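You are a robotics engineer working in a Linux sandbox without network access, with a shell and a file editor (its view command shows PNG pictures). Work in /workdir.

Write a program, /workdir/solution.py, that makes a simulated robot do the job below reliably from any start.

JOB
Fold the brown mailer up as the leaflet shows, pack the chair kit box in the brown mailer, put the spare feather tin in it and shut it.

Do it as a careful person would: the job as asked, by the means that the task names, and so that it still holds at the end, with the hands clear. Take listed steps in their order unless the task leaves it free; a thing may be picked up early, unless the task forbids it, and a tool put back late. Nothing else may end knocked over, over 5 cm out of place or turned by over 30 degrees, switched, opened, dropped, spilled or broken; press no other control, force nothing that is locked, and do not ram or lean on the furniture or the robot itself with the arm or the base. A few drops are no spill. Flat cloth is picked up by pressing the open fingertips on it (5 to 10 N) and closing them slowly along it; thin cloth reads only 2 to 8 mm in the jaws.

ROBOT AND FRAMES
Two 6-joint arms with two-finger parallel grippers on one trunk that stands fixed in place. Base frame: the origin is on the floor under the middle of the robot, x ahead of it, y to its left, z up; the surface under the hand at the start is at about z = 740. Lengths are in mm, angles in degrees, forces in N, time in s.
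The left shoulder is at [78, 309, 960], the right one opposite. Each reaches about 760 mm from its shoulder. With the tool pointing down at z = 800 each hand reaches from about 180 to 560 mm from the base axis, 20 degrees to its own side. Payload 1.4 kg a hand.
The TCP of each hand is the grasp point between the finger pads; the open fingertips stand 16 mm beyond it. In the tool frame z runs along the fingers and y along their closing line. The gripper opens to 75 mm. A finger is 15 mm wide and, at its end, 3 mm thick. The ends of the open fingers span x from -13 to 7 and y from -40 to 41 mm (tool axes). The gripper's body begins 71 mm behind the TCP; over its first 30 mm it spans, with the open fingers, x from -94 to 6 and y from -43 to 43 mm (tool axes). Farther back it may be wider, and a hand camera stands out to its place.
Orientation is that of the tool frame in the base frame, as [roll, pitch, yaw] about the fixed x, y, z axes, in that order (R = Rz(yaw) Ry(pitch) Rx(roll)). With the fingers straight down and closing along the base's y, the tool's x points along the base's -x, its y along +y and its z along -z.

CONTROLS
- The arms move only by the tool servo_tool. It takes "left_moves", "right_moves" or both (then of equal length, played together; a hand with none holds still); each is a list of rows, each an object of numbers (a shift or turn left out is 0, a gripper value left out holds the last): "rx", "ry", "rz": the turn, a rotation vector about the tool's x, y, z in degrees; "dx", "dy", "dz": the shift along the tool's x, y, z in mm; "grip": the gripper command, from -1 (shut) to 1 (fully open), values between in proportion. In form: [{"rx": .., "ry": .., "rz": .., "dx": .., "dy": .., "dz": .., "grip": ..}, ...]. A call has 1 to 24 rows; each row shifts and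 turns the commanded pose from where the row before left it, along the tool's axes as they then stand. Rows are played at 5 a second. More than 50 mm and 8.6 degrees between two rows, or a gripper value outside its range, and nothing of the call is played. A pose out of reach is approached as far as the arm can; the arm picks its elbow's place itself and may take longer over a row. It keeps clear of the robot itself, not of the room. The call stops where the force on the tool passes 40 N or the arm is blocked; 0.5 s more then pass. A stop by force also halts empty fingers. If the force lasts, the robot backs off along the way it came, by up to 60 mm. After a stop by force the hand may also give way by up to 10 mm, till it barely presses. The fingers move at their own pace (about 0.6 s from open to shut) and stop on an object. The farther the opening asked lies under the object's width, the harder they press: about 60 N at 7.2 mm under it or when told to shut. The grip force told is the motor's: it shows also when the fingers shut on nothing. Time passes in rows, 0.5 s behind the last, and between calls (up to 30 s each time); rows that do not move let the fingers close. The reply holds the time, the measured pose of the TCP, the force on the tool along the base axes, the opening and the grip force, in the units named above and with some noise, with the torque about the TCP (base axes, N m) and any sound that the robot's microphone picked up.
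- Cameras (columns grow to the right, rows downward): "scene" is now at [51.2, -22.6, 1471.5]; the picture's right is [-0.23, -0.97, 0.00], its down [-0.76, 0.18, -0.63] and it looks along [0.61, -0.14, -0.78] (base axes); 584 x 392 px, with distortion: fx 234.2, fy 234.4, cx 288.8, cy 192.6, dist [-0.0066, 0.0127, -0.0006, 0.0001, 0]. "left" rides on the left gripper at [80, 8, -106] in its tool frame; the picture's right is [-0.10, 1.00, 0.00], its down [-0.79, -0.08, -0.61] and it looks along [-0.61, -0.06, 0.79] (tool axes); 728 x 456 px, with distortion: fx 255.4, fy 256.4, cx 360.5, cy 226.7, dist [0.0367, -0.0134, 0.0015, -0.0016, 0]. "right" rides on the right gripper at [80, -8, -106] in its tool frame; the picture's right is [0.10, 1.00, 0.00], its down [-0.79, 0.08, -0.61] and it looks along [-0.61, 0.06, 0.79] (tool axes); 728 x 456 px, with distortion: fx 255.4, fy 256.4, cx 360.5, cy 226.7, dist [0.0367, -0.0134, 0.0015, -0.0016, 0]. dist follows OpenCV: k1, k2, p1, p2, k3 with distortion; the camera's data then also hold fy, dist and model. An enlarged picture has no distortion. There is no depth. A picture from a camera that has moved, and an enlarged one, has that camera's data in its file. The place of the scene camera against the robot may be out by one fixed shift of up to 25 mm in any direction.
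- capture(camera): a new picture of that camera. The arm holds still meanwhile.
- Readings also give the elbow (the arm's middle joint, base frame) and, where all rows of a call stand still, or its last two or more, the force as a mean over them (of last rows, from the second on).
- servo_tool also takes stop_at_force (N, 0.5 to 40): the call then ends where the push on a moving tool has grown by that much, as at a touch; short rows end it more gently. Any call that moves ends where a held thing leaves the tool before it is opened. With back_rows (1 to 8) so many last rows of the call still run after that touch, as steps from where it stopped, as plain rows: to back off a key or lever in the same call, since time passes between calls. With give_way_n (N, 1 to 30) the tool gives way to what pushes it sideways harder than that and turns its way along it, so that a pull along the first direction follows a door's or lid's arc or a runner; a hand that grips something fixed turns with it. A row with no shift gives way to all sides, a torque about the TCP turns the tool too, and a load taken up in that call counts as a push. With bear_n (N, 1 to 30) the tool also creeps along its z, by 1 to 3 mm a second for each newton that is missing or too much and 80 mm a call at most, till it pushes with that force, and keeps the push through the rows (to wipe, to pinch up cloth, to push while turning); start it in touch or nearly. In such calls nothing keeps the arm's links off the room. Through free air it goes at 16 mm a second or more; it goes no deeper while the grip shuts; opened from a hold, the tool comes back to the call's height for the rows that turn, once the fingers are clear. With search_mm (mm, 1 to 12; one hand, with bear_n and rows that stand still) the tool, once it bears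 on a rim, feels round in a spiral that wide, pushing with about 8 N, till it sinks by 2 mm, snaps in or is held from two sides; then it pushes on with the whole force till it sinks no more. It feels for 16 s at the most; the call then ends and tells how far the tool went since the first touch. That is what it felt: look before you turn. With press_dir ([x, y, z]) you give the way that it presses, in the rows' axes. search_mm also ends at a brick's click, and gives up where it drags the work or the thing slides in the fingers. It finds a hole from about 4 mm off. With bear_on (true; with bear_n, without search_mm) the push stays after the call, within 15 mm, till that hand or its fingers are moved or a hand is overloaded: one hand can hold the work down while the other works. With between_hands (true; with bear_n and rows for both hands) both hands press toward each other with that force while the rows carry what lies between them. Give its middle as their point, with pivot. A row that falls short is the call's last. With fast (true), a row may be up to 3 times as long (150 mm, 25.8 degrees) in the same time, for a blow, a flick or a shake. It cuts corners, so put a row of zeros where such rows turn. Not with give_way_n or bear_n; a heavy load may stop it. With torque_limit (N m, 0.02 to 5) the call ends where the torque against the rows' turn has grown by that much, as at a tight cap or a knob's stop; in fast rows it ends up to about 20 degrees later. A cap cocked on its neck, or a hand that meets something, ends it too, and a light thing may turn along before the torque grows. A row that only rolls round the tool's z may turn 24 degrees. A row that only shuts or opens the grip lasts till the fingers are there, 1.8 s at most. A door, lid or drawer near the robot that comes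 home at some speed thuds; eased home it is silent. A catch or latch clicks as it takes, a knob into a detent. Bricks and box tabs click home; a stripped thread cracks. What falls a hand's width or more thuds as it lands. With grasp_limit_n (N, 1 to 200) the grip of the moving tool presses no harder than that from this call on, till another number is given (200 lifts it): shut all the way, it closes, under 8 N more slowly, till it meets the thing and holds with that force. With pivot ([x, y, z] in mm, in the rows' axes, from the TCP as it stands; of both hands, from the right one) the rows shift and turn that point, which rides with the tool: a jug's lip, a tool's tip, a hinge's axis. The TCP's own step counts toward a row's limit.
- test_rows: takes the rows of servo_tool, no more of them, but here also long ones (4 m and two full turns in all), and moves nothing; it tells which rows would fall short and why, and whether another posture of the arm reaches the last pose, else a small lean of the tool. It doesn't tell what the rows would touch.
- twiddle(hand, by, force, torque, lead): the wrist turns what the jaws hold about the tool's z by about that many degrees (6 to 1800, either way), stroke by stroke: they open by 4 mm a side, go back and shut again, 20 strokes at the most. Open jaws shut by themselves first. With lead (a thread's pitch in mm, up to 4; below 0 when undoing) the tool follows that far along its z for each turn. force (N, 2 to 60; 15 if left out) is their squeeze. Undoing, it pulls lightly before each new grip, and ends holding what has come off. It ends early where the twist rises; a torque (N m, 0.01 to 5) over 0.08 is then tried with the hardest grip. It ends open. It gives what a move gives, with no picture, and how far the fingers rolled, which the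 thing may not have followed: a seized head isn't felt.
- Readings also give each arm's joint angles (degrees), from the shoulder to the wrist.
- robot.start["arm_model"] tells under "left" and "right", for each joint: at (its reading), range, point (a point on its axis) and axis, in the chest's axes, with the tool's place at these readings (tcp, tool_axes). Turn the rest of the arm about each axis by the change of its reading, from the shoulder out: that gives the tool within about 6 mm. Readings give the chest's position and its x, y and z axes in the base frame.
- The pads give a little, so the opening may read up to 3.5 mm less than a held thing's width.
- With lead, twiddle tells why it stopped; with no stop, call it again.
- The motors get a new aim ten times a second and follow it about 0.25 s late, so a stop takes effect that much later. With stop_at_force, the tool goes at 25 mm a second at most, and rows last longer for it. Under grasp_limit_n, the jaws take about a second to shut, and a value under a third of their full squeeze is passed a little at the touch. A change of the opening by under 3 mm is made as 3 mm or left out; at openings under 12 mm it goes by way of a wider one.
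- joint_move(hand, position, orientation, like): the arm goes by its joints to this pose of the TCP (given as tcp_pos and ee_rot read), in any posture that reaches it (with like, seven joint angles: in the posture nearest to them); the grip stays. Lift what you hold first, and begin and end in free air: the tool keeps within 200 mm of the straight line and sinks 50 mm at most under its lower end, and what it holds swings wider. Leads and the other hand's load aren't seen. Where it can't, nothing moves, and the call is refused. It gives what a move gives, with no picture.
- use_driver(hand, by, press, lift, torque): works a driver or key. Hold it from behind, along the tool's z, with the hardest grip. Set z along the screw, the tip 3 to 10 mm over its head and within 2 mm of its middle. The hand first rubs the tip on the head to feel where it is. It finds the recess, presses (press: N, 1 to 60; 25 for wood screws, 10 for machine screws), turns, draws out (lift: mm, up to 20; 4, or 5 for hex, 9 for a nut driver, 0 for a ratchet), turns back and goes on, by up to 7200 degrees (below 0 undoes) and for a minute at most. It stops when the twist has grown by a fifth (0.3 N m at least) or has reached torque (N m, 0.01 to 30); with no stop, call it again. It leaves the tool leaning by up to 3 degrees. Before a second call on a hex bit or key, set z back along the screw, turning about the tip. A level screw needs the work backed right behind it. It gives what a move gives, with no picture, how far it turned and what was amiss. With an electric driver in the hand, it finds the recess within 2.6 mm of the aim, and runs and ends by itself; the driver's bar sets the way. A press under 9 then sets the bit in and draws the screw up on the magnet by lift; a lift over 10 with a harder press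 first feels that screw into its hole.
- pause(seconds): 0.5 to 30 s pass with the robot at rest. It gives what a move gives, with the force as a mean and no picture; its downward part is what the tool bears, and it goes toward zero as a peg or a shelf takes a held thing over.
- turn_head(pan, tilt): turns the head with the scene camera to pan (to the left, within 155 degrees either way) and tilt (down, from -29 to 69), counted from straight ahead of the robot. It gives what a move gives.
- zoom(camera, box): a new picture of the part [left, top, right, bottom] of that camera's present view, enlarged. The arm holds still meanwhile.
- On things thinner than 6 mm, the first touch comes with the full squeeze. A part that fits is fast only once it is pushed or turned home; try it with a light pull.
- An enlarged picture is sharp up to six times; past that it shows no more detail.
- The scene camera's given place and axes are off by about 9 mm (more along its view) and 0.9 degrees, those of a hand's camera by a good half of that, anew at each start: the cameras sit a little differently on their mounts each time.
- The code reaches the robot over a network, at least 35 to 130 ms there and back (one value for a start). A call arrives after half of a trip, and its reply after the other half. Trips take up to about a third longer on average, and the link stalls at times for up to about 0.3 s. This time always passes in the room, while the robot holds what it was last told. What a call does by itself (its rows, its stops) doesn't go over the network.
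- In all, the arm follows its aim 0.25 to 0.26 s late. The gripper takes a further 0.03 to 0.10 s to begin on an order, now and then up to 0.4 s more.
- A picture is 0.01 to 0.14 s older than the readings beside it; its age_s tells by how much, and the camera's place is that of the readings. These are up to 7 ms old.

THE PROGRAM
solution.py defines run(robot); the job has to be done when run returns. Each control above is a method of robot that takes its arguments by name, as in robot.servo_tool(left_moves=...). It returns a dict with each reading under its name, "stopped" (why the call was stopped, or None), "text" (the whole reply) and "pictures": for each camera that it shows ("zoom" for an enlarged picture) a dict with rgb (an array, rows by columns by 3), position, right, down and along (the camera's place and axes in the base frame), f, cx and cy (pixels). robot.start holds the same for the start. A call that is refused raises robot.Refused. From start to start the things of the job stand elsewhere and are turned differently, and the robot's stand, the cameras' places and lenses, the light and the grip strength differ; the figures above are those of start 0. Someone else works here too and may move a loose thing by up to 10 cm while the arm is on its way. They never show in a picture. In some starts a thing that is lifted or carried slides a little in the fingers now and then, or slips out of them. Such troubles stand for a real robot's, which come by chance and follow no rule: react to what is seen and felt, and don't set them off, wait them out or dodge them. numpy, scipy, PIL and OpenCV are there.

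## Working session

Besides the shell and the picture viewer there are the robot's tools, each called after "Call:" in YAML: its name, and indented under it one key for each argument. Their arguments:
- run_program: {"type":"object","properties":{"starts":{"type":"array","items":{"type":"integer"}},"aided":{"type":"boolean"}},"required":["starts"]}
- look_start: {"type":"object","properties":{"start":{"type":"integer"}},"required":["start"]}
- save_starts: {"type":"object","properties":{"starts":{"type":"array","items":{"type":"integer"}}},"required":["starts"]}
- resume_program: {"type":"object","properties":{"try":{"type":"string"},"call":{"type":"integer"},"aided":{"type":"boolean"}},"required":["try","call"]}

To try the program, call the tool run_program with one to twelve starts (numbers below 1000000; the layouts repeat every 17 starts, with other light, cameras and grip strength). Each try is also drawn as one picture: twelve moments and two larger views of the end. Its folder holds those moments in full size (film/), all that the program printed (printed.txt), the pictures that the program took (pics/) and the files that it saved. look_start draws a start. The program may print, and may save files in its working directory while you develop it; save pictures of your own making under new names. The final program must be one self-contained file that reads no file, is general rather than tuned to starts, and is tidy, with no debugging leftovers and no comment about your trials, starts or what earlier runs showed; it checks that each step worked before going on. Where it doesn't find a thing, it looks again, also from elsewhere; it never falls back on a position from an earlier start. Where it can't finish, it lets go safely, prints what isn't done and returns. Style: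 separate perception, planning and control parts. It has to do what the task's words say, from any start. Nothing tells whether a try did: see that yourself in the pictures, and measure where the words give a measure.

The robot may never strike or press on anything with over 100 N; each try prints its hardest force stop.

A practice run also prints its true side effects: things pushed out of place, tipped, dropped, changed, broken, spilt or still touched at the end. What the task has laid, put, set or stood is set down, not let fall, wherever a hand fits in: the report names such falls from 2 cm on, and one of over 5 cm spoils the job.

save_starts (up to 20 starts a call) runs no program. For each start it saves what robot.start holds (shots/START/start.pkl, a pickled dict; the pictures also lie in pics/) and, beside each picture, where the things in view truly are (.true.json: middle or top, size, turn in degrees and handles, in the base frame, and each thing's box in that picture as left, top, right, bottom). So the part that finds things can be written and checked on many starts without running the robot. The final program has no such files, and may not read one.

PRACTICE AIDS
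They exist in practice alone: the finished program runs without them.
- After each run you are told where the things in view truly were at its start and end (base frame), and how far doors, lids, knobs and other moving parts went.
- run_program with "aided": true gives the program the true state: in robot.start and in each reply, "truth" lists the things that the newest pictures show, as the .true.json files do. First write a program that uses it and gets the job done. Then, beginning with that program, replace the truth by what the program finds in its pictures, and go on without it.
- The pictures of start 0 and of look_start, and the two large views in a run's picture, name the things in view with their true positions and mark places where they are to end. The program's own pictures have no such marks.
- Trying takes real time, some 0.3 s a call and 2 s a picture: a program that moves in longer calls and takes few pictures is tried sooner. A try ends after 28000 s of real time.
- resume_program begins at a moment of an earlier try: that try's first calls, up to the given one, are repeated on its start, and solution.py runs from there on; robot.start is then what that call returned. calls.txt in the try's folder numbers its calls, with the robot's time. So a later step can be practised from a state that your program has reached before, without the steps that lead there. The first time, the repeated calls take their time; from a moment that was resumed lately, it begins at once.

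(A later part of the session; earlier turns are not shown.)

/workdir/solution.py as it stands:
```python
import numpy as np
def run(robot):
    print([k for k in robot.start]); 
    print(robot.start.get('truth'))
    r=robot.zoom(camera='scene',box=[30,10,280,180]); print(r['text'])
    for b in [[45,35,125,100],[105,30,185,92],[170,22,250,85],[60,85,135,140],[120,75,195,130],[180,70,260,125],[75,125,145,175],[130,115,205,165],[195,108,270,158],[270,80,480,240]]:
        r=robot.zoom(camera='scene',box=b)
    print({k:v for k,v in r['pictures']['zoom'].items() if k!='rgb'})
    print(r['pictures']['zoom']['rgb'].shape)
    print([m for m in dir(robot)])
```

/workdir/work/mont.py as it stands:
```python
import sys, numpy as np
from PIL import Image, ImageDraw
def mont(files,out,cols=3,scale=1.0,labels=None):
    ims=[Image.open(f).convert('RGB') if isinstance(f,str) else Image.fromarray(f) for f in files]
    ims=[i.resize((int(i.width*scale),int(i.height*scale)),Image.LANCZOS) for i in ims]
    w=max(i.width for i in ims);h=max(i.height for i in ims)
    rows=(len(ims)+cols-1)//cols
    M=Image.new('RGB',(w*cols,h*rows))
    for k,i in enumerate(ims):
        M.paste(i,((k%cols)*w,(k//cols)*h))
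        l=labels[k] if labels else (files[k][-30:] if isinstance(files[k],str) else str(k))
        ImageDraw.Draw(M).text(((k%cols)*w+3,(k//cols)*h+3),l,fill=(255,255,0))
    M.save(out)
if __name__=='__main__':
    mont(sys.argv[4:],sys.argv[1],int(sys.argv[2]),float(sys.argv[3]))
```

View /workdir/work/m1.png

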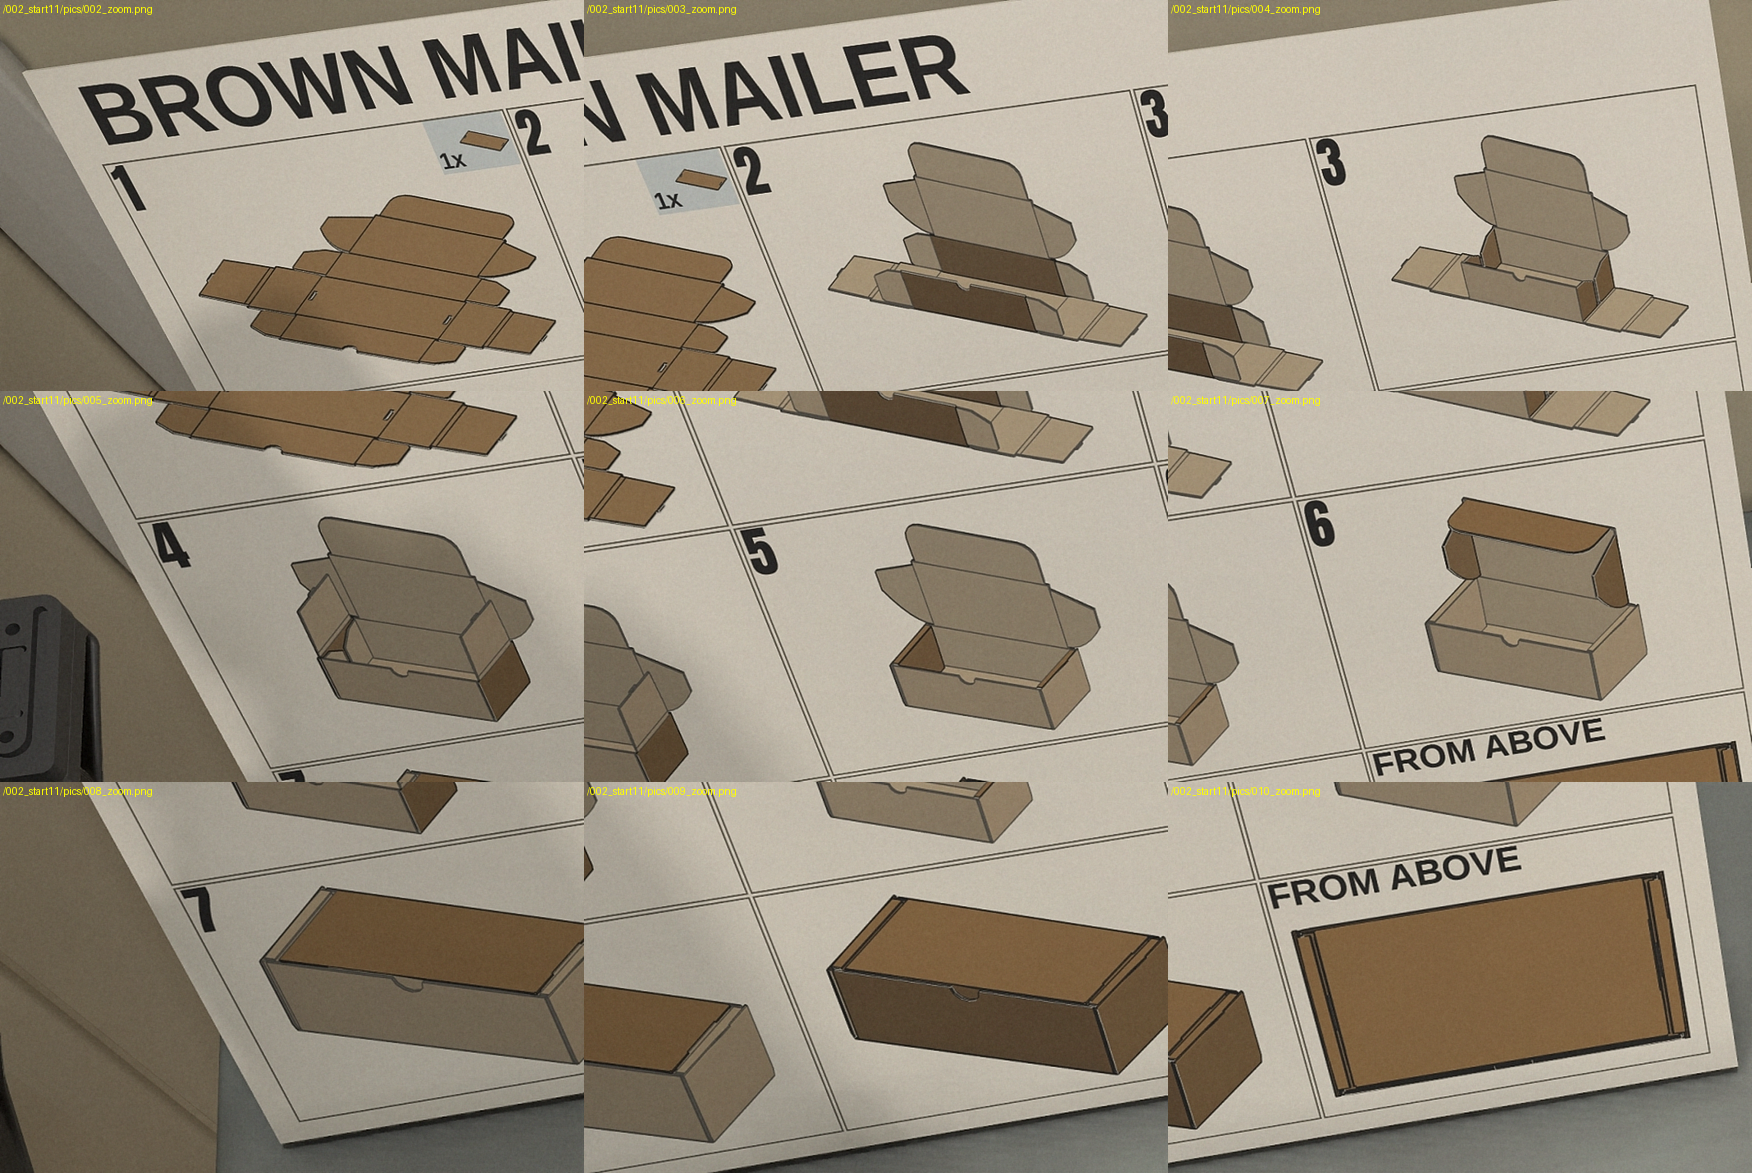

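View /workdir/runs/002_start11/pics/011_zoom.png

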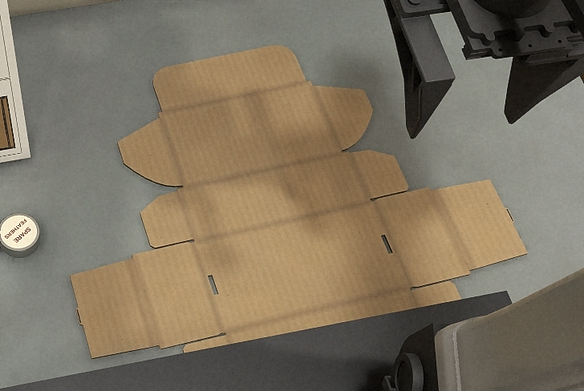

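View /workdir/runs/002_start11/film.png

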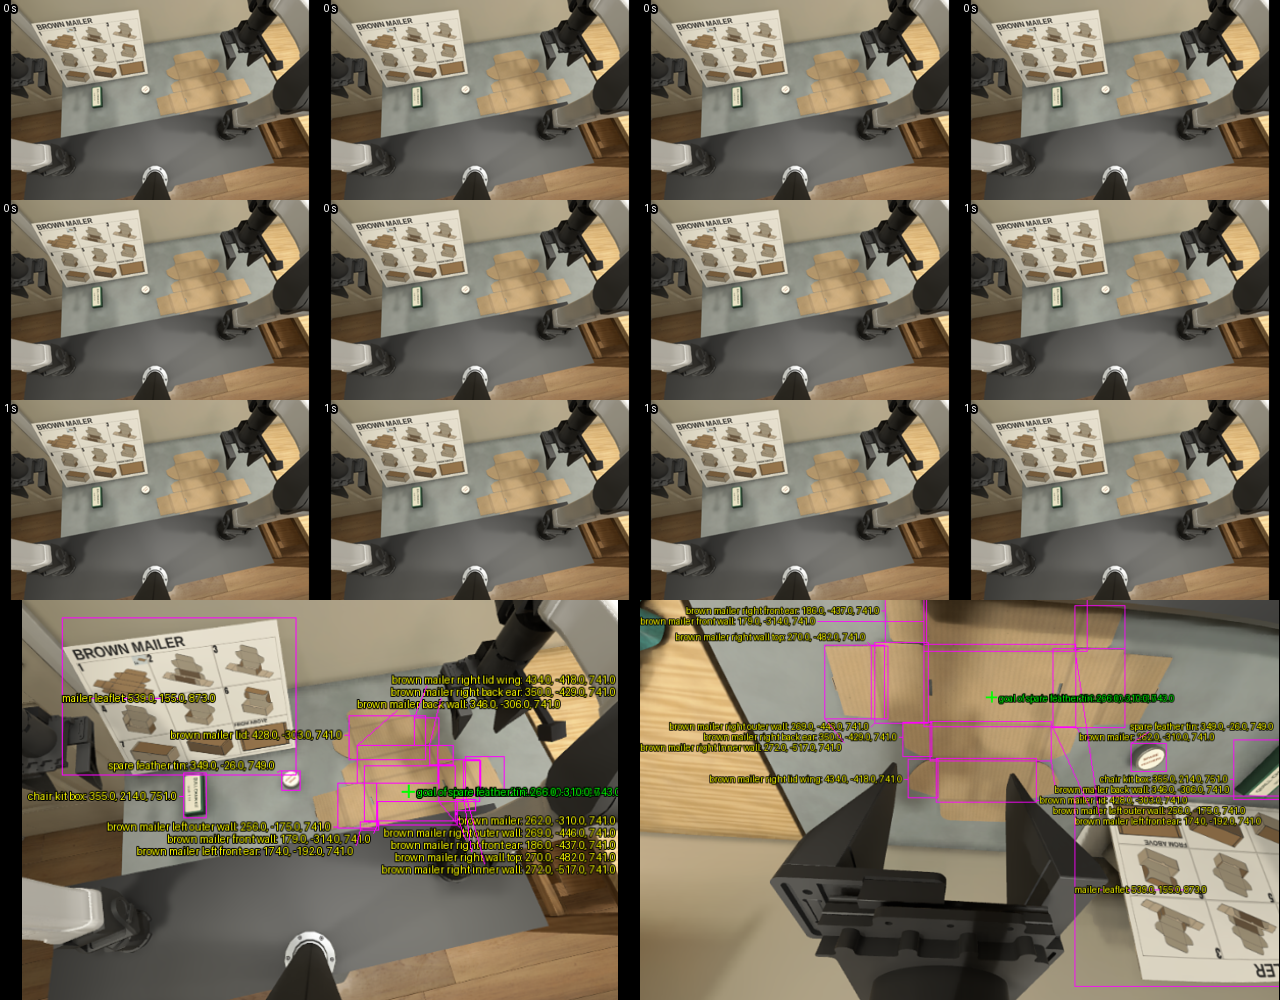

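```bash
cd /workdir; python3 - <<'EOF'
import json,pickle,numpy as np
from collections import defaultdict
acc=defaultdict(list)
for s in range(17):
    T={}
    for c in ['scene','left','right']:
        for t in json.load(open(f'shots/{s}/pics/000_{c}.true.json'))['things']:
            T[t['name']]=t
    m=T['brown mailer'];c=np.array(m['centre'][:2]);a=np.radians(m['yaw']+90)
    R=np.array([[np.cos(a),np.sin(a)],[-np.sin(a),np.cos(a)]])
    for n,t in T.items():
        if 'pivot' in t:
            acc[n].append(np.r_[R@(np.array(t['centre'][:2])-c),R@(np.array(t['pivot'][:2])-c),R@(np.array(t['handles'][0][:2])-c) if 'handles' in t else [0,0]])
np.set_printoptions(precision=1,suppress=True)
for n in sorted(acc): print(n,len(acc[n]),np.mean(acc[n],0),np.std(acc[n],0))
EOF
python3 -c "
from PIL import Image
print(Image.open('runs/002_start11/film/00_0s.png').size)"
```

```text
brown mailer back wall 16 [84.3 -0.1 51.6 -0.1  0.   0. ] [0.4 0.5 0.5 0.4 0.  0. ]
brown mailer front wall 15 [-83.7   0.1 -51.3   0.1   0.    0. ] [0.5 0.5 0.4 0.4 0.  0. ]
brown mailer left back ear 15 [ 82.5 122.6  84.7  99.9  78.8 139.4] [0.9 0.7 0.8 0.6 0.9 0.6]
brown mailer left front ear 16 [-82.4 122.6 -84.7  99.9 -78.6 139.4] [0.8 0.5 0.7 0.7 0.8 0.5]
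brown mailer left inner wall 14 [ -0.1 206.7  -0.2 175.2  -0.1 231.2] [1.2 0.3 1.2 0.4 1.3 0.4]
brown mailer left lid wing 6 [165.8 116.  164.7  92.5 175.5 140.3] [0.7 0.8 0.3 0.9 0.9 1.1]
brown mailer left outer wall 16 [ -0.1 136.    0.2 103.3   0.    0. ] [1.  0.4 0.7 0.3 0.  0. ]
brown mailer left wall top 16 [ -0.2 172.   -0.  168.4   0.    0. ] [1.  0.4 1.  0.4 0.  0. ]
brown mailer lid 10 [166.5  -0.  116.5   0.    0.    0. ] [0.4 0.9 0.3 0.8 0.  0. ]
brown mailer right back ear 17 [  82.6 -122.6   84.9 -100.    78.9 -139.4] [0.7 0.6 0.5 0.5 0.8 0.6]
brown mailer right front ear 17 [ -82.3 -122.6  -84.7  -99.9  -78.7 -139.4] [0.7 0.6 0.7 0.6 0.7 0.5]
brown mailer right inner wall 9 [  -0.  -206.9    0.2 -175.1   -0.  -231.1] [0.9 0.3 0.8 0.5 1.1 0.4]
brown mailer right lid wing 5 [ 166.5 -115.3  165.1  -91.8  176.1 -139.5] [0.5 1.  0.5 1.1 0.7 1.1]
brown mailer right outer wall 17 [   0.2 -135.9   -0.  -103.3    0.     0. ] [0.7 0.3 0.5 0.4 0.  0. ]
brown mailer right wall top 13 [   0.1 -171.9    0.1 -168.3    0.     0. ] [0.9 0.4 0.6 0.5 0.  0. ]
(640, 400)
```

```bash
cd /workdir
cat > work/kin.py <<'EOF'
import numpy as np, pickle
from scipy.spatial.transform import Rotation as Rot
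np.set_printoptions(precision=2,suppress=True,linewidth=160)
J=[0,1,3,4,5,6]
class Kin:
    def __init__(s,m,chest):
        s.at=np.array(m['at'])[J]; s.rng=np.array(m['range'])[J]
        s.pt=np.array(m['point'])[J]+chest; s.ax=np.array(m['axis'])[J]; s.ax/=np.linalg.norm(s.ax,axis=1)[:,None]
        s.p=np.array(m['tcp'])+chest; s.R=Rot.from_matrix(np.array(m['tool_axes']).T).as_matrix()
    def fk(s,q,full=False):
        R=np.eye(3);t=np.zeros(3);P=[];A=[]
        for i in range(6):
            P.append(R@s.pt[i]+t);A.append(R@s.ax[i])
            Ri=Rot.from_rotvec(s.ax[i]*np.radians(q[i]-s.at[i])).as_matrix()
            t=R@(s.pt[i]-Ri@s.pt[i])+t;R=R@Ri
        if full: return R@s.p+t,R@s.R,np.array(P),np.array(A)
        return R@s.p+t,R@s.R
if __name__=='__main__':
    for st in [0,5,11]:
        d=pickle.load(open(f'shots/{st}/start.pkl','rb'))
        for h in ['left','right']:
            k=Kin(d['arm_model'][h],np.array([0,0,960.]))
            p,R,P,A=k.fk([0,0,90,0,90,0],True)
            print(st,h,p);print(np.c_[P,A]);print(R)
EOF
python3 work/kin.py | head -42
```

```text
0 left [ 565.36  300.01 1240.11]
[[  60.    300.    919.1     0.      0.     -1.  ]
 [  79.95  299.98  960.      0.      1.      0.  ]
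 [  80.02  299.93 1224.03    0.      1.     -0.  ]
 [ 325.    299.94 1284.08    0.      1.     -0.  ]
 [ 398.96  299.98 1323.58   -0.      0.      1.  ]
 [ 434.3   299.98 1284.08   -1.      0.     -0.  ]]
[[ 0.  0.  1.]
 [ 0.  1. -0.]
 [-1.  0.  0.]]
0 right [ 565.27 -300.02 1240.08]
[[  60.   -300.    919.1     0.      0.      1.  ]
 [  79.98 -299.93  960.      0.      1.      0.  ]
 [  79.94 -300.01 1223.99    0.      1.      0.  ]
 [ 324.95 -299.98 1284.05    0.      1.     -0.  ]
 [ 398.98 -299.98 1323.58   -0.      0.     -1.  ]
 [ 434.25 -300.01 1284.02    1.      0.     -0.  ]]
[[-0. -0.  1.]
 [ 0.  1.  0.]
 [-1.  0. -0.]]
5 left [ 565.22  300.05 1240.  ]
[[  60.    300.    919.1     0.      0.     -1.  ]
 [  80.03  300.02  960.     -0.      1.      0.  ]
 [  80.01  299.98 1224.03   -0.      1.      0.  ]
 [ 324.99  299.96 1283.96   -0.      1.      0.  ]
 [ 398.92  300.05 1323.43   -0.     -0.      1.  ]
 [ 434.29  300.05 1283.93   -1.     -0.      0.  ]]
[[-0. -0.  1.]
 [ 0.  1.  0.]
 [-1.  0. -0.]]
5 right [ 565.27 -300.1  1239.98]
[[  60.   -300.    919.1     0.      0.      1.  ]
 [  80.   -300.03  960.      0.      1.      0.  ]
 [  80.03 -300.   1223.97    0.      1.      0.  ]
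 [ 324.97 -300.03 1283.99    0.      1.     -0.  ]
 [ 398.95 -300.03 1323.57   -0.      0.     -1.  ]
 [ 434.27 -300.01 1284.08    1.     -0.     -0.  ]]
[[-0.  0.  1.]
 [-0.  1. -0.]
 [-1. -0. -0.]]
11 left [ 565.25  300.01 1239.99]
[[  60.    300.    919.1     0.      0.     -1.  ]
```

```bash
cd /workdir; cat > work/base.py <<'EOF'
import numpy as np, cv2, pickle
from scipy.spatial.transform import Rotation as Rot
np.set_printoptions(precision=1,suppress=True,linewidth=170)
def unit(v):
    v=np.asarray(v,float); return v/np.linalg.norm(v)
def rot(axis,deg): return Rot.from_rotvec(unit(axis)*np.radians(deg)).as_matrix()
def rpy(a): return Rot.from_euler('xyz',a,degrees=True).as_matrix()
def rvec(R): return np.degrees(Rot.from_matrix(R).as_rotvec())
def frame(z,x):
    z=unit(z); x=np.asarray(x,float); x=unit(x-z*(x@z)); return np.c_[x,np.cross(z,x),z]
X,Y,Z=np.eye(3)
DOWN=frame(-Z,-X)
SIDE={'left':1,'right':-1}
LIM=np.array([[-148,173],[-88,118],[2,175],[-88,88],[2,178],[-118,118]],float)
def fk(h,q,full=False):
    s=SIDE[h]
    R1=rot(Z,-s*q[0]); p2=np.array([60,300*s,960.])+R1@[20,0,0]
    R2=R1@rot(Y,q[1]); p3=p2+R2@[0,0,264]
    R3=R2@rot(Y,q[2]-90); p4=p3+R3@[245,0,60]
    R4=R3@rot(Y,q[3]); p5=p4+R4@[74,0,0]
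    R5=R4@rot(Z,s*(q[4]-90)); R6=R5@rot(X,-s*q[5]); R=R6@np.array([[0,0,1],[0,1,0],[-1,0,0.]])
    p=p5+R@[44,0,166.3]
    if full: return p,R,np.array([[60,300*s,960.],p2,p3,p4,p5,p5]),np.array([-s*Z,R1@Y,R1@Y,R1@Y,s*R4@Z,-s*R5@X])
    return p,R
def ik(h,p,R):
    s=SIDE[h]; W=p-R@[44,0,166.3]-[60,300*s,960.]
    a=np.degrees(np.arctan2(W[1],W[0])); R1=rot(Z,a); z=R1.T@R[:,2]
    yaw=np.degrees(np.arcsin(np.clip(z[1],-1,1))); th=np.degrees(np.arctan2(-z[2],z[0]))
    r=np.hypot(W[0],W[1])-20-74*np.cos(np.radians(th)); zz=W[2]+74*np.sin(np.radians(th))
    d=np.hypot(r,zz); L1=264; L2=np.hypot(245,60)
    if d>L1+L2-1: return None
    e=np.degrees(np.arccos((L1*L1+L2*L2-d*d)/(2*L1*L2))); b=np.degrees(np.arccos((L1*L1+d*d-L2*L2)/(2*L1*d)))
    q2=np.degrees(np.arctan2(r,zz))-b; q3=180-e+np.degrees(np.arctan2(60,245)); q4=th-q2-(q3-90)
    q4=(q4+180)%360-180
    R5=R1@rot(Y,th)@rot(Z,yaw); M=R5.T@R@np.array([[0,0,1],[0,1,0],[-1,0,0.]]).T
    q6=-s*np.degrees(np.arctan2(M[2,1],M[1,1]))
    return np.array([-s*a,q2,q3,q4,90+s*yaw,q6])
def margin(h,p,R):
    q=ik(h,p,R)
    return -99 if q is None else min((q-LIM[:,0]).min(),(LIM[:,1]-q).min())
def joints(r,h): return np.array(r[h+'_joint angles'])[[0,1,3,4,5,6]]
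def pose(r,h): return np.array(r[h+'_tcp_pos']),rpy(r[h+'_ee_rot'])
def interp(a,b,step=30,turn=7,n=None):
    v=rvec(a[1].T@b[1])
    n=n or max(1,int(np.ceil(max(np.linalg.norm(b[0]-a[0])/step,np.linalg.norm(v)/turn))))
    return [(a[0]+(b[0]-a[0])*k/n,a[1]@Rot.from_rotvec(np.radians(v)*k/n).as_matrix()) for k in range(1,n+1)]
def rows(a,path,grip=None):
    out=[]
    for b in path:
        d=a[1].T@(b[0]-a[0]); v=rvec(a[1].T@b[1])
        r=dict(zip(['dx','dy','dz','rx','ry','rz'],map(float,np.r_[d,v])))
        if grip is not None: r['grip']=grip
        out.append(r); a=b
    return out
EOF
cat > work/t.py <<'EOF'
exec(open('/workdir/work/base.py').read())
for st in [0,5,11]:
    d=pickle.load(open(f'/workdir/shots/{st}/start.pkl','rb'))
    for h in SIDE:
        q=joints(d,h);p,R=fk(h,q);p0,R0=pose(d,h)
        print(p-p0,rvec(R.T@R0),ik(h,p0,R0)-q)
EOF
python3 work/t.py
cat > work/e1.py <<'EOF'
def run(robot):
    r=robot.start
    def show(r,h,c=None):
        p,R=pose(r,h)
        print(r['time_s'],h,p,np.array(r[h+'_ee_rot']),'F',r[h+'_force'],r[h+'_ft_torque'],'q',joints(r,h),r['stopped'],'' if c is None else ('err',p-c[0],rvec(R@c[1].T)))
    h='right'
    a=pose(r,h); b=(np.array([330,-330,900.]),DOWN)
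    r=robot.servo_tool(right_moves=rows(a,interp(a,b))); print(r['text']); print(list(r), list(r['pictures'])); show(r,h,b)
    for i in range(3):
        r=robot.servo_tool(right_moves=[{}]); show(r,h,b)
    for i in range(6):
        r=robot.servo_tool(right_moves=[{'dz':-2}]); b=(b[0]+[0,0,2],b[1]); show(r,h,b)
    for i in range(6):
        r=robot.servo_tool(right_moves=[{'dy':2}]); b=(b[0]+[0,2,0],b[1]); show(r,h,b)
    for i in range(6):
        r=robot.servo_tool(right_moves=[{'dy':-2}]); b=(b[0]+[0,-2,0],b[1]); show(r,h,b)
    for i in range(6):
        r=robot.servo_tool(right_moves=[{'dx':2}]); b=(b[0]+[-2,0,0],b[1]); show(r,h,b)
    r=robot.capture(camera='right')
    # show the left gripper to the scene camera
    h='left'
    a=pose(r,h)
    robot.turn_head(pan=0,tilt=45)
    for z,x,g in [([0,-1,0],[0,0,1],1),([0,-1,0],[0,0,1],-1),([0,-1,0],[-.7,0,.7],1),([0,-1,0],[-.7,0,.7],-1),([0,-1,0],[.7,0,.7],-1)]:
        b=(np.array([330,-30,1150.]),frame(z,x))
        print(ik(h,*b))
        try:
            r=robot.joint_move(hand=h,position=b[0].tolist(),orientation=Rot.from_matrix(b[1]).as_euler('xyz',degrees=True).tolist())
        except robot.Refused as e:
            print(e); continue
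        r=robot.servo_tool(left_moves=[{'grip':g}]); show(r,h,b); print(r['left_width'])
        robot.zoom(camera='scene',box=[160,120,370,260])
EOF
cat work/base.py work/e1.py > solution.py
```

```text
[0.1 0.  0.2] [0.  0.1 0.1] [ 0.   0.1 -0.   0.   0.  -0.1]
[0.1 0.1 0.2] [-0.1  0.1  0. ] [-0.   0.   0.  -0.  -0.1 -0. ]
[-0.1 -0.3 -0.3] [-0.  -0.  -0.1] [-0.1 -0.  -0.   0.   0.   0. ]
[ 0.2 -0.4 -0.4] [-0.1 -0.1 -0.1] [ 0.1 -0.1 -0.  -0.  -0.  -0. ]
[ 0.6 -0.2  0.1] [ 0.   0.1 -0.1] [-0.1 -0.   0.1  0.   0.   0. ]
[-0.  -0.2  0.2] [0.  0.1 0. ] [0.1 0.  0.  0.  0.  0.1]
```

Call:
run_program:
  starts: [5]

```text
start 5: the program crashed; ended at 24 s after 29 calls; force stops 0; side effects: none; picture: runs/003_start5/film.png
truly, at the start (base frame, mm): brown mailer middle [333.0, -86.0, 741.0], turned -104.0 degrees; chair kit box middle [415.0, 236.0, 751.0], turned 153.0 degrees; brown mailer inside top [337.0, -87.0, 743.0], turned -104.0 degrees; spare feather tin middle [224.0, 109.0, 749.0], turned 68.0 degrees; brown mailer front wall middle [252.0, -66.0, 741.0], turned to 0.0 degrees (shut 90.0, open 0.0); brown mailer back wall middle [415.0, -107.0, 741.0], turned to -0.0 degrees (shut 90.0, open 0.0); brown mailer left inner wall middle [384.0, 114.0, 741.0], turned to -0.0 degrees (shut 90.0, open 0.0); brown mailer right outer wall middle [300.0, -218.0, 741.0], turned to -0.0 degrees (shut 90.0, open 0.0); brown mailer right front ear middle [223.0, -185.0, 741.0], turned to -0.0 degrees (shut 90.0, open 0.0); brown mailer right back ear middle [383.0, -225.0, 741.0], turned to 0.0 degrees (shut 90.0, open 0.0); brown mailer left wall top middle [375.0, 81.0, 741.0], turned to -0.0 degrees (shut 90.0, open 0.0); brown mailer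 right wall top middle [291.0, -253.0, 741.0], turned to -0.0 degrees (shut 90.0, open 0.0); brown mailer left outer wall middle [366.0, 46.0, 741.0], turned to -0.0 degrees (shut 90.0, open 0.0); brown mailer left front ear middle [283.0, 53.0, 741.0], turned to -0.0 degrees (shut 90.0, open 0.0); brown mailer left back ear middle [443.0, 13.0, 741.0], turned to 0.0 degrees (shut 90.0, open 0.0); brown mailer lid middle [495.0, -127.0, 741.0], turned to -0.0 degrees (shut 90.0, open 0.0)
truly, at the end (base frame, mm): brown mailer middle [333.0, -86.0, 741.0], turned -104.0 degrees; chair kit box middle [415.0, 236.0, 751.0], turned 153.0 degrees; brown mailer inside top [337.0, -87.0, 743.0], turned -104.0 degrees; spare feather tin middle [224.0, 109.0, 749.0], turned 68.0 degrees; brown mailer right inner wall middle [282.0, -287.0, 741.0], turned to -0.0 degrees (shut 90.0, open 0.0); brown mailer right wall top middle [291.0, -253.0, 741.0], turned to -0.0 degrees (shut 90.0, open 0.0); brown mailer right outer wall middle [300.0, -218.0, 741.0], turned to -0.0 degrees (shut 90.0, open 0.0); brown mailer right back ear middle [383.0, -225.0, 741.0], turned to 0.0 degrees (shut 90.0, open 0.0); brown mailer left inner wall middle [384.0, 114.0, 741.0], turned to -0.0 degrees (shut 90.0, open 0.0); brown mailer right lid wing middle [466.0, -239.0, 741.0], turned to 0.0 degrees (shut 90.0, open 0.0); brown mailer right front ear middle [223.0, -185.0, 741.0], turned to -0.0 degrees (shut 90.0, open 0.0); brown mailer left wall top middle [375.0, 81.0, 741.0], turned to -0.0 degrees (shut 90.0, open 0.0); brown mailer left outer wall middle [366.0, 46.0, 741.0], turned to -0.0 degrees (shut 90.0, open 0.0); brown mailer left front ear middle [283.0, 53.0, 741.0],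 turned to -0.0 degrees (shut 90.0, open 0.0); brown mailer back wall middle [415.0, -107.0, 741.0], turned to -0.0 degrees (shut 90.0, open 0.0); brown mailer left back ear middle [443.0, 13.0, 741.0], turned to 0.0 degrees (shut 90.0, open 0.0)
truly, parts that move: brown mailer front wall turns from 90 (shut) to 0 (open) degrees: 0 at the start, 0 to 0 on the way, 0 at the end; brown mailer back wall turns from 90 (shut) to 0 (open) degrees: -0 at the start, -0 to -0 on the way, -0 at the end; brown mailer left inner wall turns from 90 (shut) to 0 (open) degrees: -0 at the start, -0 to -0 on the way, -0 at the end; brown mailer right outer wall turns from 90 (shut) to 0 (open) degrees: -0 at the start, -0 to -0 on the way, -0 at the end; brown mailer right front ear turns from 90 (shut) to 0 (open) degrees: -0 at the start, -0 to -0 on the way, -0 at the end; brown mailer right back ear turns from 90 (shut) to 0 (open) degrees: 0 at the start, 0 to 0 on the way, 0 at the end; brown mailer left wall top turns from 90 (shut) to 0 (open) degrees: -0 at the start, -0 to -0 on the way, -0 at the end; brown mailer right wall top turns from 90 (shut) to 0 (open) degrees: -0 at the start, -0 to -0 on the way, -0 at the end
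79.7   -0.4  179.6] F [-0.8, 0.6, -0.8] [-0.04, -0.01, -0.01] q [ -4.5  11.5 107.8  61.1  90.3  -4.1] None ('err', array([-1. , -1.2, -0.8]), array([-0.3,  0.4, -0.4]))
17.7 right [ 328.8 -326.5  911.3] [-179.7   -0.4  179.6] F [-0.9, 0.4, -0.6] [-0.05, -0.02, -0.06] q [ -4.7  11.5 107.8  61.1  90.3  -4.4] None ('err', array([-1.2, -0.5, -0.7]), array([-0.3,  0.4, -0.4]))
18.5 right [ 330.  -328.2  912.4] [-179.7   -0.2  179.7] F [1.7, 0.3, 0.1] [-0.05, -0.02, -0.04] q [ -5.   11.5 107.5  61.1  90.3  -4.7] None ('err', array([ 0. , -0.2,  0.4]), array([-0.3,  0.2, -0.3]))
19.3 right [ 330.  -330.2  912.2] [-179.7   -0.1  179.7] F [-0.6, -0.3, -0.2] [-0.07, -0.01, -0.01] q [ -5.4  11.5 107.5  61.1  90.3  -5.1] None ('err', array([ 0. , -0.2,  0.2]), array([-0.3,  0.1, -0.3]))
20.1 right [ 328.6 -330.7  911.5] [-179.7   -0.3  179.7] F [1.7, 0.8, 0.0] [-0.04, 0.01, 0.03] q [ -5.5  11.4 107.8  61.1  90.3  -5.2] None ('err', array([ 0.6, -0.7, -0.5]), array([-0.3,  0.3, -0.3]))
20.9 right [ 326.6 -330.4  911. ] [-179.7   -0.4  179.7] F [0.8, 0.1, 0.3] [-0.02, 0.05, 0.01] q [ -5.5  11.1 108.4  60.9  90.3  -5.1] None ('err', array([ 0.6, -0.4, -1. ]), array([-0.3,  0.4, -0.3]))
21.8 right [ 324.6 -331.1  911.5] [-179.7   -0.4  179.6] F [1.5, 0.1, -0.2] [-0.06, 0.0, -0.02] q [ -5.6  10.6 108.8  61.   90.3  -5.3] None ('err', array([ 0.6, -1.1, -0.5]), array([-0.3,  0.4, -0.4]))
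22.6 right [ 322.3 -330.9  911.1] [-179.7   -0.5  179.6] F [-0.8, 0.9, -1.6] [-0.05, -0.05, -0.01] q [ -5.6  10.3 109.3  60.9  90.3  -5.3] None ('err', array([ 0.3, -0.9, -0.9]), array([-0.3,  0.5, -0.4]))
23.4 right [ 320.7 -330.5  911.9] [-179.7   -0.3  179.7] F [1.1, -0.5, -0.4] [-0.04, 0.02, -0.01] q [ -5.6   9.8 109.7  60.8  90.3  -5.3] None ('err', array([ 0.7, -0.5, -0.1]), array([-0.3,  0.3, -0.3]))
24.2 right [ 318.7 -330.6  911.4] [-179.7   -0.5  179.7] F [1.8, 0.2, -0.3] [-0.03, 0.01, 0.02] q [ -5.6   9.5 110.2  60.8  90.3  -5.3] None ('err', array([ 0.7, -0.6, -0.6]), array([-0.3,  0.5, -0.3]))
Traceback (most recent call last):
  File "solution.py", line 76, in run
    a=pose(r,h)
  File "solution.py", line 42, in pose
    def pose(r,h): return np.array(r[h+'_tcp_pos']),rpy(r[h+'_ee_rot'])
                                   ~^^^^^^^^^^^^^^
KeyError: 'left_tcp_pos'
```

```bash
cd /workdir; head -48 runs/003_start5/printed.txt | cut -c1-260; ls runs/003_start5/pics
```

```text
time_s: 2.2
left_tcp_pos: [338.6, 204.8, 951.4]
left_ee_rot: [179.8, 0.1, -179.9]
left_force: [0.1, 0.9, -0.7]
left_ft_torque: [0.0, 0.03, -0.02]
left_width: 74.9
left_gripper_force: 0.0
left_joint angles: [16.6, 14.3, 0.0, 95.0, 70.7, 90.2, 16.6]
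left_elbow: [141.0, 275.9, 1216.0]
right_tcp_pos: [329.7, -330.1, 901.7]
right_ee_rot: [-179.7, -0.2, 179.7]
right_force: [-1.6, 0.7, 0.0]
right_ft_torque: [-0.07, -0.04, -0.08]
right_width: 74.9
right_gripper_force: 0.0
right_joint angles: [-5.4, 12.1, 0.0, 109.3, 58.8, 90.3, -5.0]
right_elbow: [135.1, -307.1, 1217.9]
right joints allow a turn about the tool's z of: [130.0, -120.0]
chest position: [-0.0, -0.1, 960.0]
chest axes: [[1.0, 0.0, 0.0], [0.0, 1.0, 0.0], [0.0, 0.0, 1.0]]
head pan, tilt: [-3.2, 68.5]
['stopped', 'text', 'time_s', 'left_tcp_pos', 'left_ee_rot', 'left_force', 'left_ft_torque', 'left_width', 'left_gripper_force', 'left_joint angles', 'left_elbow', 'right_tcp_pos', 'right_ee_rot', 'right_force', 'right_ft_torque', 'right_width', 'right_gripper
2.2 right [ 329.7 -330.1  901.7] [-179.7   -0.2  179.7] F [-1.6, 0.7, 0.0] [-0.07, -0.04, -0.08] q [ -5.4  12.1 109.3  58.8  90.3  -5. ] None ('err', array([-0.3, -0.1,  1.7]), array([-0.3,  0.2, -0.3]))
3.0 right [ 329.7 -330.1  901.7] [-179.7   -0.2  179.7] F [-0.6, 0.3, -0.2] [-0.01, -0.01, -0.02] q [ -5.3  12.1 109.3  58.8  90.3  -5. ] None ('err', array([-0.3, -0.1,  1.7]), array([-0.3,  0.2, -0.3]))
3.9 right [ 329.7 -330.1  901.7] [-179.7   -0.2  179.7] F [-0.6, -0.3, -0.6] [-0.04, 0.02, -0.04] q [ -5.3  12.1 109.3  58.8  90.3  -5. ] None ('err', array([-0.3, -0.1,  1.7]), array([-0.3,  0.2, -0.3]))
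4.7 right [ 329.8 -330.1  901.7] [-179.7   -0.2  179.7] F [-1.5, -0.2, -0.4] [-0.03, -0.02, -0.02] q [ -5.3  12.1 109.3  58.8  90.3  -5. ] None ('err', array([-0.2, -0.1,  1.7]), array([-0.3,  0.2, -0.3]))
5.5 right [ 329.3 -330.1  902. ] [-179.7   -0.3  179.6] F [0.2, 0.7, -0.8] [-0.05, -0.01, 0.0] q [ -5.4  12.1 109.2  58.9  90.3  -5. ] None ('err', array([-0.7, -0.1,  0. ]), array([-0.3,  0.3, -0.4]))
6.3 right [ 329.1 -330.3  902.9] [-179.7   -0.4  179.6] F [-0.5, -0.2, 0.2] [-0.04, 0.0, 0.01] q [ -5.4  12.1 109.   59.3  90.3  -5. ] None ('err', array([-0.9, -0.3, -1.1]), array([-0.3,  0.4, -0.4]))
7.1 right [ 329.3 -330.   904.5] [-179.7   -0.5  179.6] F [-0.5, -0.4, -0.2] [-0.08, -0.05, 0.0] q [ -5.4  12.1 108.7  59.7  90.3  -5. ] None ('err', array([-0.7,  0. , -1.5]), array([-0.3,  0.5, -0.4]))
7.9 right [ 329.3 -330.2  906.4] [-179.7   -0.6  179.6] F [-0.1, -0.1, -1.0] [-0.03, -0.04, 0.0] q [ -5.4  12.1 108.3  60.2  90.3  -5. ] None ('err', array([-0.7, -0.2, -1.6]), array([-0.3,  0.6, -0.4]))
8.7 right [ 329.1 -330.2  908.6] [-179.7   -0.6  179.6] F [1.0, 0.1, -0.5] [-0.04, -0.02, -0.03] q [ -5.4  11.9 107.9  60.8  90.3  -5. ] None ('err', array([-0.9, -0.2, -1.4]), array([-0.3,  0.6, -0.4]))
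9.6 right [ 329.2 -330.   910.5] [-179.7   -0.6  179.6] F [0.4, -0.5, -0.2] [-0.05, -0.02, -0.03] q [ -5.4  11.8 107.6  61.1  90.3  -5. ] None ('err', array([-0.8,  0. , -1.5]), array([-0.3,  0.6, -0.4]))
10.4 right [ 329.3 -329.6  910.4] [-179.7   -0.6  179.7] F [0.9, -0.5, -0.8] [-0.1, -0.05, 0.01] q [ -5.3  11.8 107.6  61.1  90.3  -5. ] None ('err', array([-0.7, -1.6, -1.6]), array([-0.3,  0.6, -0.3]))
11.2 right [ 329.5 -327.6  911.4] [-179.7   -0.3  179.8] F [2.4, -1.6, -1.0] [-0.04, 0.01, 0.03] q [ -4.9  11.6 107.6  61.1  90.3  -4.7] None ('err', array([-0.5, -1.6, -0.6]), array([-0.3,  0.3, -0.2]))
12.0 right [ 329.7 -325.7  911.3] [-179.7   -0.3  179.8] F [0.7, -1.4, 0.2] [-0.06, 0.01, 0.03] q [ -4.6  11.6 107.6  61.1  90.3  -4.3] None ('err', array([-0.3, -1.7, -0.7]), array([-0.3,  0.3, -0.2]))
12.8 right [ 329.6 -323.9  911.9] [-179.7   -0.3  179.7] F [2.3, -1.2, 0.2] [-0.06, 0.04, 0.04] q [ -4.2  11.5 107.7  61.1  90.3  -4. ] None ('err', array([-0.4, -1.9, -0.1]), array([-0.3,  0.3, -0.3]))
13.6 right [ 330.  -321.9  911.3] [-179.7   -0.3  179.7] F [0.5, 0.8, 0.3] [-0.05, -0.01, 0.01] q [ -3.9  11.5 107.7  61.1  90.3  -3.6] None ('err', array([ 0. , -1.9, -0.7]), array([-0.3,  0.3, -0.3]))
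14.4 right [ 329.3 -319.9  911. ] [-179.7   -0.4  179.7] F [1.7, -0.5, 0.3] [-0.06, 0.0, 0.03] q [ -3.5  11.4 107.8  61.1  90.3  -3.2] None ('err', array([-0.7, -1.9, -1. ]), array([-0.3,  0.4, -0.3]))
15.2 right [ 329.  -320.9  911.3] [-179.7   -0.4  179.6] F [0.0, 0.4, -0.3] [-0.05, -0.01, -0.03] q [ -3.7  11.5 107.8  61.1  90.3  -3.4] None ('err', array([-1. , -0.9, -0.7]), array([-0.3,  0.4, -0.4]))
16.1 right [ 329.2 -322.5  911.1] [-179.7   -0.4  179.6] F [-0.7, 2.1, 0.2] [-0.05, 0.01, -0.04] q [ -4.   11.5 107.8  61.1  90.3  -3.7] None ('err', array([-0.8, -0.5, -0.9]), array([-0.3,  0.4, -0.4]))
16.9 right [ 329.  -325.2  911.2] [-179.7   -0.4  179.6] F [-0.8, 0.6, -0.8] [-0.04, -0.01, -0.01] q [ -4.5  11.5 107.8  61.1  90.3  -4.1] None ('err', array([-1. , -1.2, -0.8]), array([-0.3,  0.4, -0.4]))
17.7 right [ 328.8 -326.5  911.3] [-179.7   -0.4  179.6] F [-0.9, 0.4, -0.6] [-0.05, -0.02, -0.06] q [ -4.7  11.5 107.8  61.1  90.3  -4.4] None ('err', array([-1.2, -0.5, -0.7]), array([-0.3,  0.4, -0.4]))
18.5 right [ 330.  -328.2  912.4] [-179.7   -0.2  179.7] F [1.7, 0.3, 0.1] [-0.05, -0.02, -0.04] q [ -5.   11.5 107.5  61.1  90.3  -4.7] None ('err', array([ 0. , -0.2,  0.4]), array([-0.3,  0.2, -0.3]))
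19.3 right [ 330.  -330.2  912.2] [-179.7   -0.1  179.7] F [-0.6, -0.3, -0.2] [-0.07, -0.01, -0.01] q [ -5.4  11.5 107.5  61.1  90.3  -5.1] None ('err', array([ 0. , -0.2,  0.2]), array([-0.3,  0.1, -0.3]))
20.1 right [ 328.6 -330.7  911.5] [-179.7   -0.3  179.7] F [1.7, 0.8, 0.0] [-0.04, 0.01, 0.03] q [ -5.5  11.4 107.8  61.1  90.3  -5.2] None ('err', array([ 0.6, -0.7, -0.5]), array([-0.3,  0.3, -0.3]))
20.9 right [ 326.6 -330.4  911. ] [-179.7   -0.4  179.7] F [0.8, 0.1, 0.3] [-0.02, 0.05, 0.01] q [ -5.5  11.1 108.4  60.9  90.3  -5.1] None ('err', array([ 0.6, -0.4, -1. ]), array([-0.3,  0.4, -0.3]))
21.8 right [ 324.6 -331.1  911.5] [-179.7   -0.4  179.6] F [1.5, 0.1, -0.2] [-0.06, 0.0, -0.02] q [ -5.6  10.6 108.8  61.   90.3  -5.3] None ('err', array([ 0.6, -1.1, -0.5]), array([-0.3,  0.4, -0.4]))
22.6 right [ 322.3 -330.9  911.1] [-179.7   -0.5  179.6] F [-0.8, 0.9, -1.6] [-0.05, -0.05, -0.01] q [ -5.6  10.3 109.3  60.9  90.3  -5.3] None ('err', array([ 0.3, -0.9, -0.9]), array([-0.3,  0.5, -0.4]))
000_left.json
000_left.png
000_right.json
000_right.png
000_scene.json
000_scene.png
033_right.json
033_right.png
```

```bash
cd /workdir
cat >> work/base.py <<'EOF'
def project(pic,P):
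    Q=(np.atleast_2d(P)-pic['position'])@np.array([pic['right'],pic['down'],pic['along']]).T
    x,y=Q[:,0]/Q[:,2],Q[:,1]/Q[:,2]
    k1,k2,p1,p2,k3=pic.get('dist',[0]*5); r2=x*x+y*y; s=1+k1*r2+k2*r2*r2+k3*r2**3
    return np.c_[pic['cx']+pic['f']*(x*s+2*p1*x*y+p2*(r2+2*x*x)),pic['cy']+pic.get('fy',pic['f'])*(y*s+p1*(r2+2*y*y)+2*p2*x*y)]
EOF
cat > work/e1.py <<'EOF'
def run(robot):
    r=robot.start
    h='right'
    a=pose(r,h); b=(np.array([250,-480,1000.]),DOWN)
    r=robot.servo_tool(right_moves=rows(a,interp(a,b)))
    h='left'
    robot.turn_head(pan=0,tilt=45)
    sc=robot.capture(camera='scene')['pictures']['scene']
    print({k:v for k,v in sc.items() if k!='rgb'})
    p=sc['position']+sc['along']*420
    for z,x,g in [([0,-1,0],-sc['along'],1),([0,-1,0],-sc['along'],-1),([0,-1,0],-sc['down'],1),([0,-1,0],-sc['down'],-1),([0,-1,0],-sc['down']-sc['along'],1),([0,-1,0],-sc['down']+sc['along'],1),([0,-1,0],-sc['down']+sc['along'],-1),([0,-1,0],sc['along'],1),([0,-1,0],sc['along'],-1)]:
        b=(p,frame(z,x))
        try:
            r=robot.joint_move(hand=h,position=b[0].tolist(),orientation=Rot.from_matrix(b[1]).as_euler('xyz',degrees=True).tolist())
        except robot.Refused as e:
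            print(e,ik(h,*b)); continue
        r=robot.servo_tool(left_moves=[{'grip':g}]); print(r['left_tcp_pos'],r['left_ee_rot'],r['left_width'])
        c=project(sc,p+[0,40,0])[0]
        robot.zoom(camera='scene',box=[c[0]-66,c[1]-44,c[0]+66,c[1]+44])
EOF
cat work/base.py work/e1.py > solution.py
```

```text
(no output)
```

Call:
run_program:
  starts: [5]

```text
start 5: the program ran to its end; ended at 15 s after 20 calls; force stops 0; side effects: none; picture: runs/004_start5/film.png
truly, at the start (base frame, mm): brown mailer middle [333.0, -86.0, 741.0], turned -104.0 degrees; chair kit box middle [415.0, 236.0, 751.0], turned 153.0 degrees; brown mailer inside top [337.0, -87.0, 743.0], turned -104.0 degrees; spare feather tin middle [224.0, 109.0, 749.0], turned 68.0 degrees; brown mailer front wall middle [252.0, -66.0, 741.0], turned to 0.0 degrees (shut 90.0, open 0.0); brown mailer back wall middle [415.0, -107.0, 741.0], turned to -0.0 degrees (shut 90.0, open 0.0); brown mailer left inner wall middle [384.0, 114.0, 741.0], turned to -0.0 degrees (shut 90.0, open 0.0); brown mailer right outer wall middle [300.0, -218.0, 741.0], turned to -0.0 degrees (shut 90.0, open 0.0); brown mailer right front ear middle [223.0, -185.0, 741.0], turned to -0.0 degrees (shut 90.0, open 0.0); brown mailer right back ear middle [383.0, -225.0, 741.0], turned to 0.0 degrees (shut 90.0, open 0.0); brown mailer left wall top middle [375.0, 81.0, 741.0], turned to -0.0 degrees (shut 90.0, open 0.0); brown mailer right wall top middle [291.0, -253.0, 741.0], turned to -0.0 degrees (shut 90.0, open 0.0); brown mailer left outer wall middle [366.0, 46.0, 741.0], turned to -0.0 degrees (shut 90.0, open 0.0); brown mailer left front ear middle [283.0, 53.0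, 741.0], turned to -0.0 degrees (shut 90.0, open 0.0); brown mailer left back ear middle [443.0, 13.0, 741.0], turned to 0.0 degrees (shut 90.0, open 0.0); brown mailer lid middle [495.0, -127.0, 741.0], turned to -0.0 degrees (shut 90.0, open 0.0)
truly, at the end (base frame, mm): brown mailer middle [333.0, -86.0, 741.0], turned -104.0 degrees; chair kit box middle [415.0, 236.0, 751.0], turned 153.0 degrees; brown mailer inside top [337.0, -87.0, 743.0], turned -104.0 degrees; spare feather tin middle [224.0, 109.0, 749.0], turned 68.0 degrees; brown mailer right inner wall middle [282.0, -287.0, 741.0], turned to -0.0 degrees (shut 90.0, open 0.0); brown mailer right wall top middle [291.0, -253.0, 741.0], turned to -0.0 degrees (shut 90.0, open 0.0); brown mailer right outer wall middle [300.0, -218.0, 741.0], turned to -0.0 degrees (shut 90.0, open 0.0); brown mailer right back ear middle [383.0, -225.0, 741.0], turned to 0.0 degrees (shut 90.0, open 0.0); brown mailer right front ear middle [223.0, -185.0, 741.0], turned to -0.0 degrees (shut 90.0, open 0.0); brown mailer right lid wing middle [466.0, -239.0, 741.0], turned to 0.0 degrees (shut 90.0, open 0.0); brown mailer left outer wall middle [366.0, 46.0, 741.0], turned to -0.0 degrees (shut 90.0, open 0.0); brown mailer left wall top middle [375.0, 81.0, 741.0], turned to -0.0 degrees (shut 90.0, open 0.0); brown mailer left back ear middle [443.0, 13.0, 741.0], turned to 0.0 degrees (shut 90.0, open 0.0); brown mailer left front ear middle [283.0, 53.0, 741.0], turned to -0.0 degrees (shut 90.0, open 0.0)
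truly, parts that move: brown mailer front wall turns from 90 (shut) to 0 (open) degrees: 0 at the start, 0 to 0 on the way, 0 at the end; brown mailer back wall turns from 90 (shut) to 0 (open) degrees: -0 at the start, -0 to -0 on the way, -0 at the end; brown mailer left inner wall turns from 90 (shut) to 0 (open) degrees: -0 at the start, -0 to -0 on the way, -0 at the end; brown mailer right outer wall turns from 90 (shut) to 0 (open) degrees: -0 at the start, -0 to -0 on the way, -0 at the end; brown mailer right front ear turns from 90 (shut) to 0 (open) degrees: -0 at the start, -0 to -0 on the way, -0 at the end; brown mailer right back ear turns from 90 (shut) to 0 (open) degrees: 0 at the start, 0 to 0 on the way, 0 at the end; brown mailer left wall top turns from 90 (shut) to 0 (open) degrees: -0 at the start, -0 to -0 on the way, -0 at the end; brown mailer right wall top turns from 90 (shut) to 0 (open) degrees: -0 at the start, -0 to -0 on the way, -0 at the end
{'position': array([  62.1,   -0.1, 1482.4]), 'right': array([-0., -1.,  0.]), 'down': array([-0.7,  0. , -0.7]), 'along': array([ 0.7, -0. , -0.7]), 'f': 283.0, 'cx': 288.8, 'cy': 192.6, 'fy': 283.3, 'dist': array([-0.,  0., -0.,  0.,  0.]), 'model': 'radial', 'age_s': 0.045}
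it found no way there; nothing moved [ 22.1   4.3 115.2 -29.6  22.1 134.9]
it found no way there; nothing moved [ 22.1   4.3 115.2 -29.6  22.1 134.9]
it found no way there; nothing moved [  26.5   -8.1  127.3  -29.1   26.5 -135.1]
it found no way there; nothing moved [  26.5   -8.1  127.3  -29.1   26.5 -135.1]
it found no way there; nothing moved [ 24.1  -1.  123.8 -32.8  24.1 179.9]
[360.9, -0.3, 1184.1] [90.3, 0.1, 0.3] 74.9
[359.9, -0.1, 1186.5] [89.8, -0.2, 0.1] 0.0
[358.7, -0.0, 1185.4] [89.7, 44.8, -0.1] 74.5
[358.6, -0.3, 1185.3] [89.7, 44.8, -0.2] 0.0
```

```bash
cd /workdir; python3 work/mont.py work/m1.png 2 1.3 runs/004_start5/pics/*zoom.png
```

```text
(no output)
```

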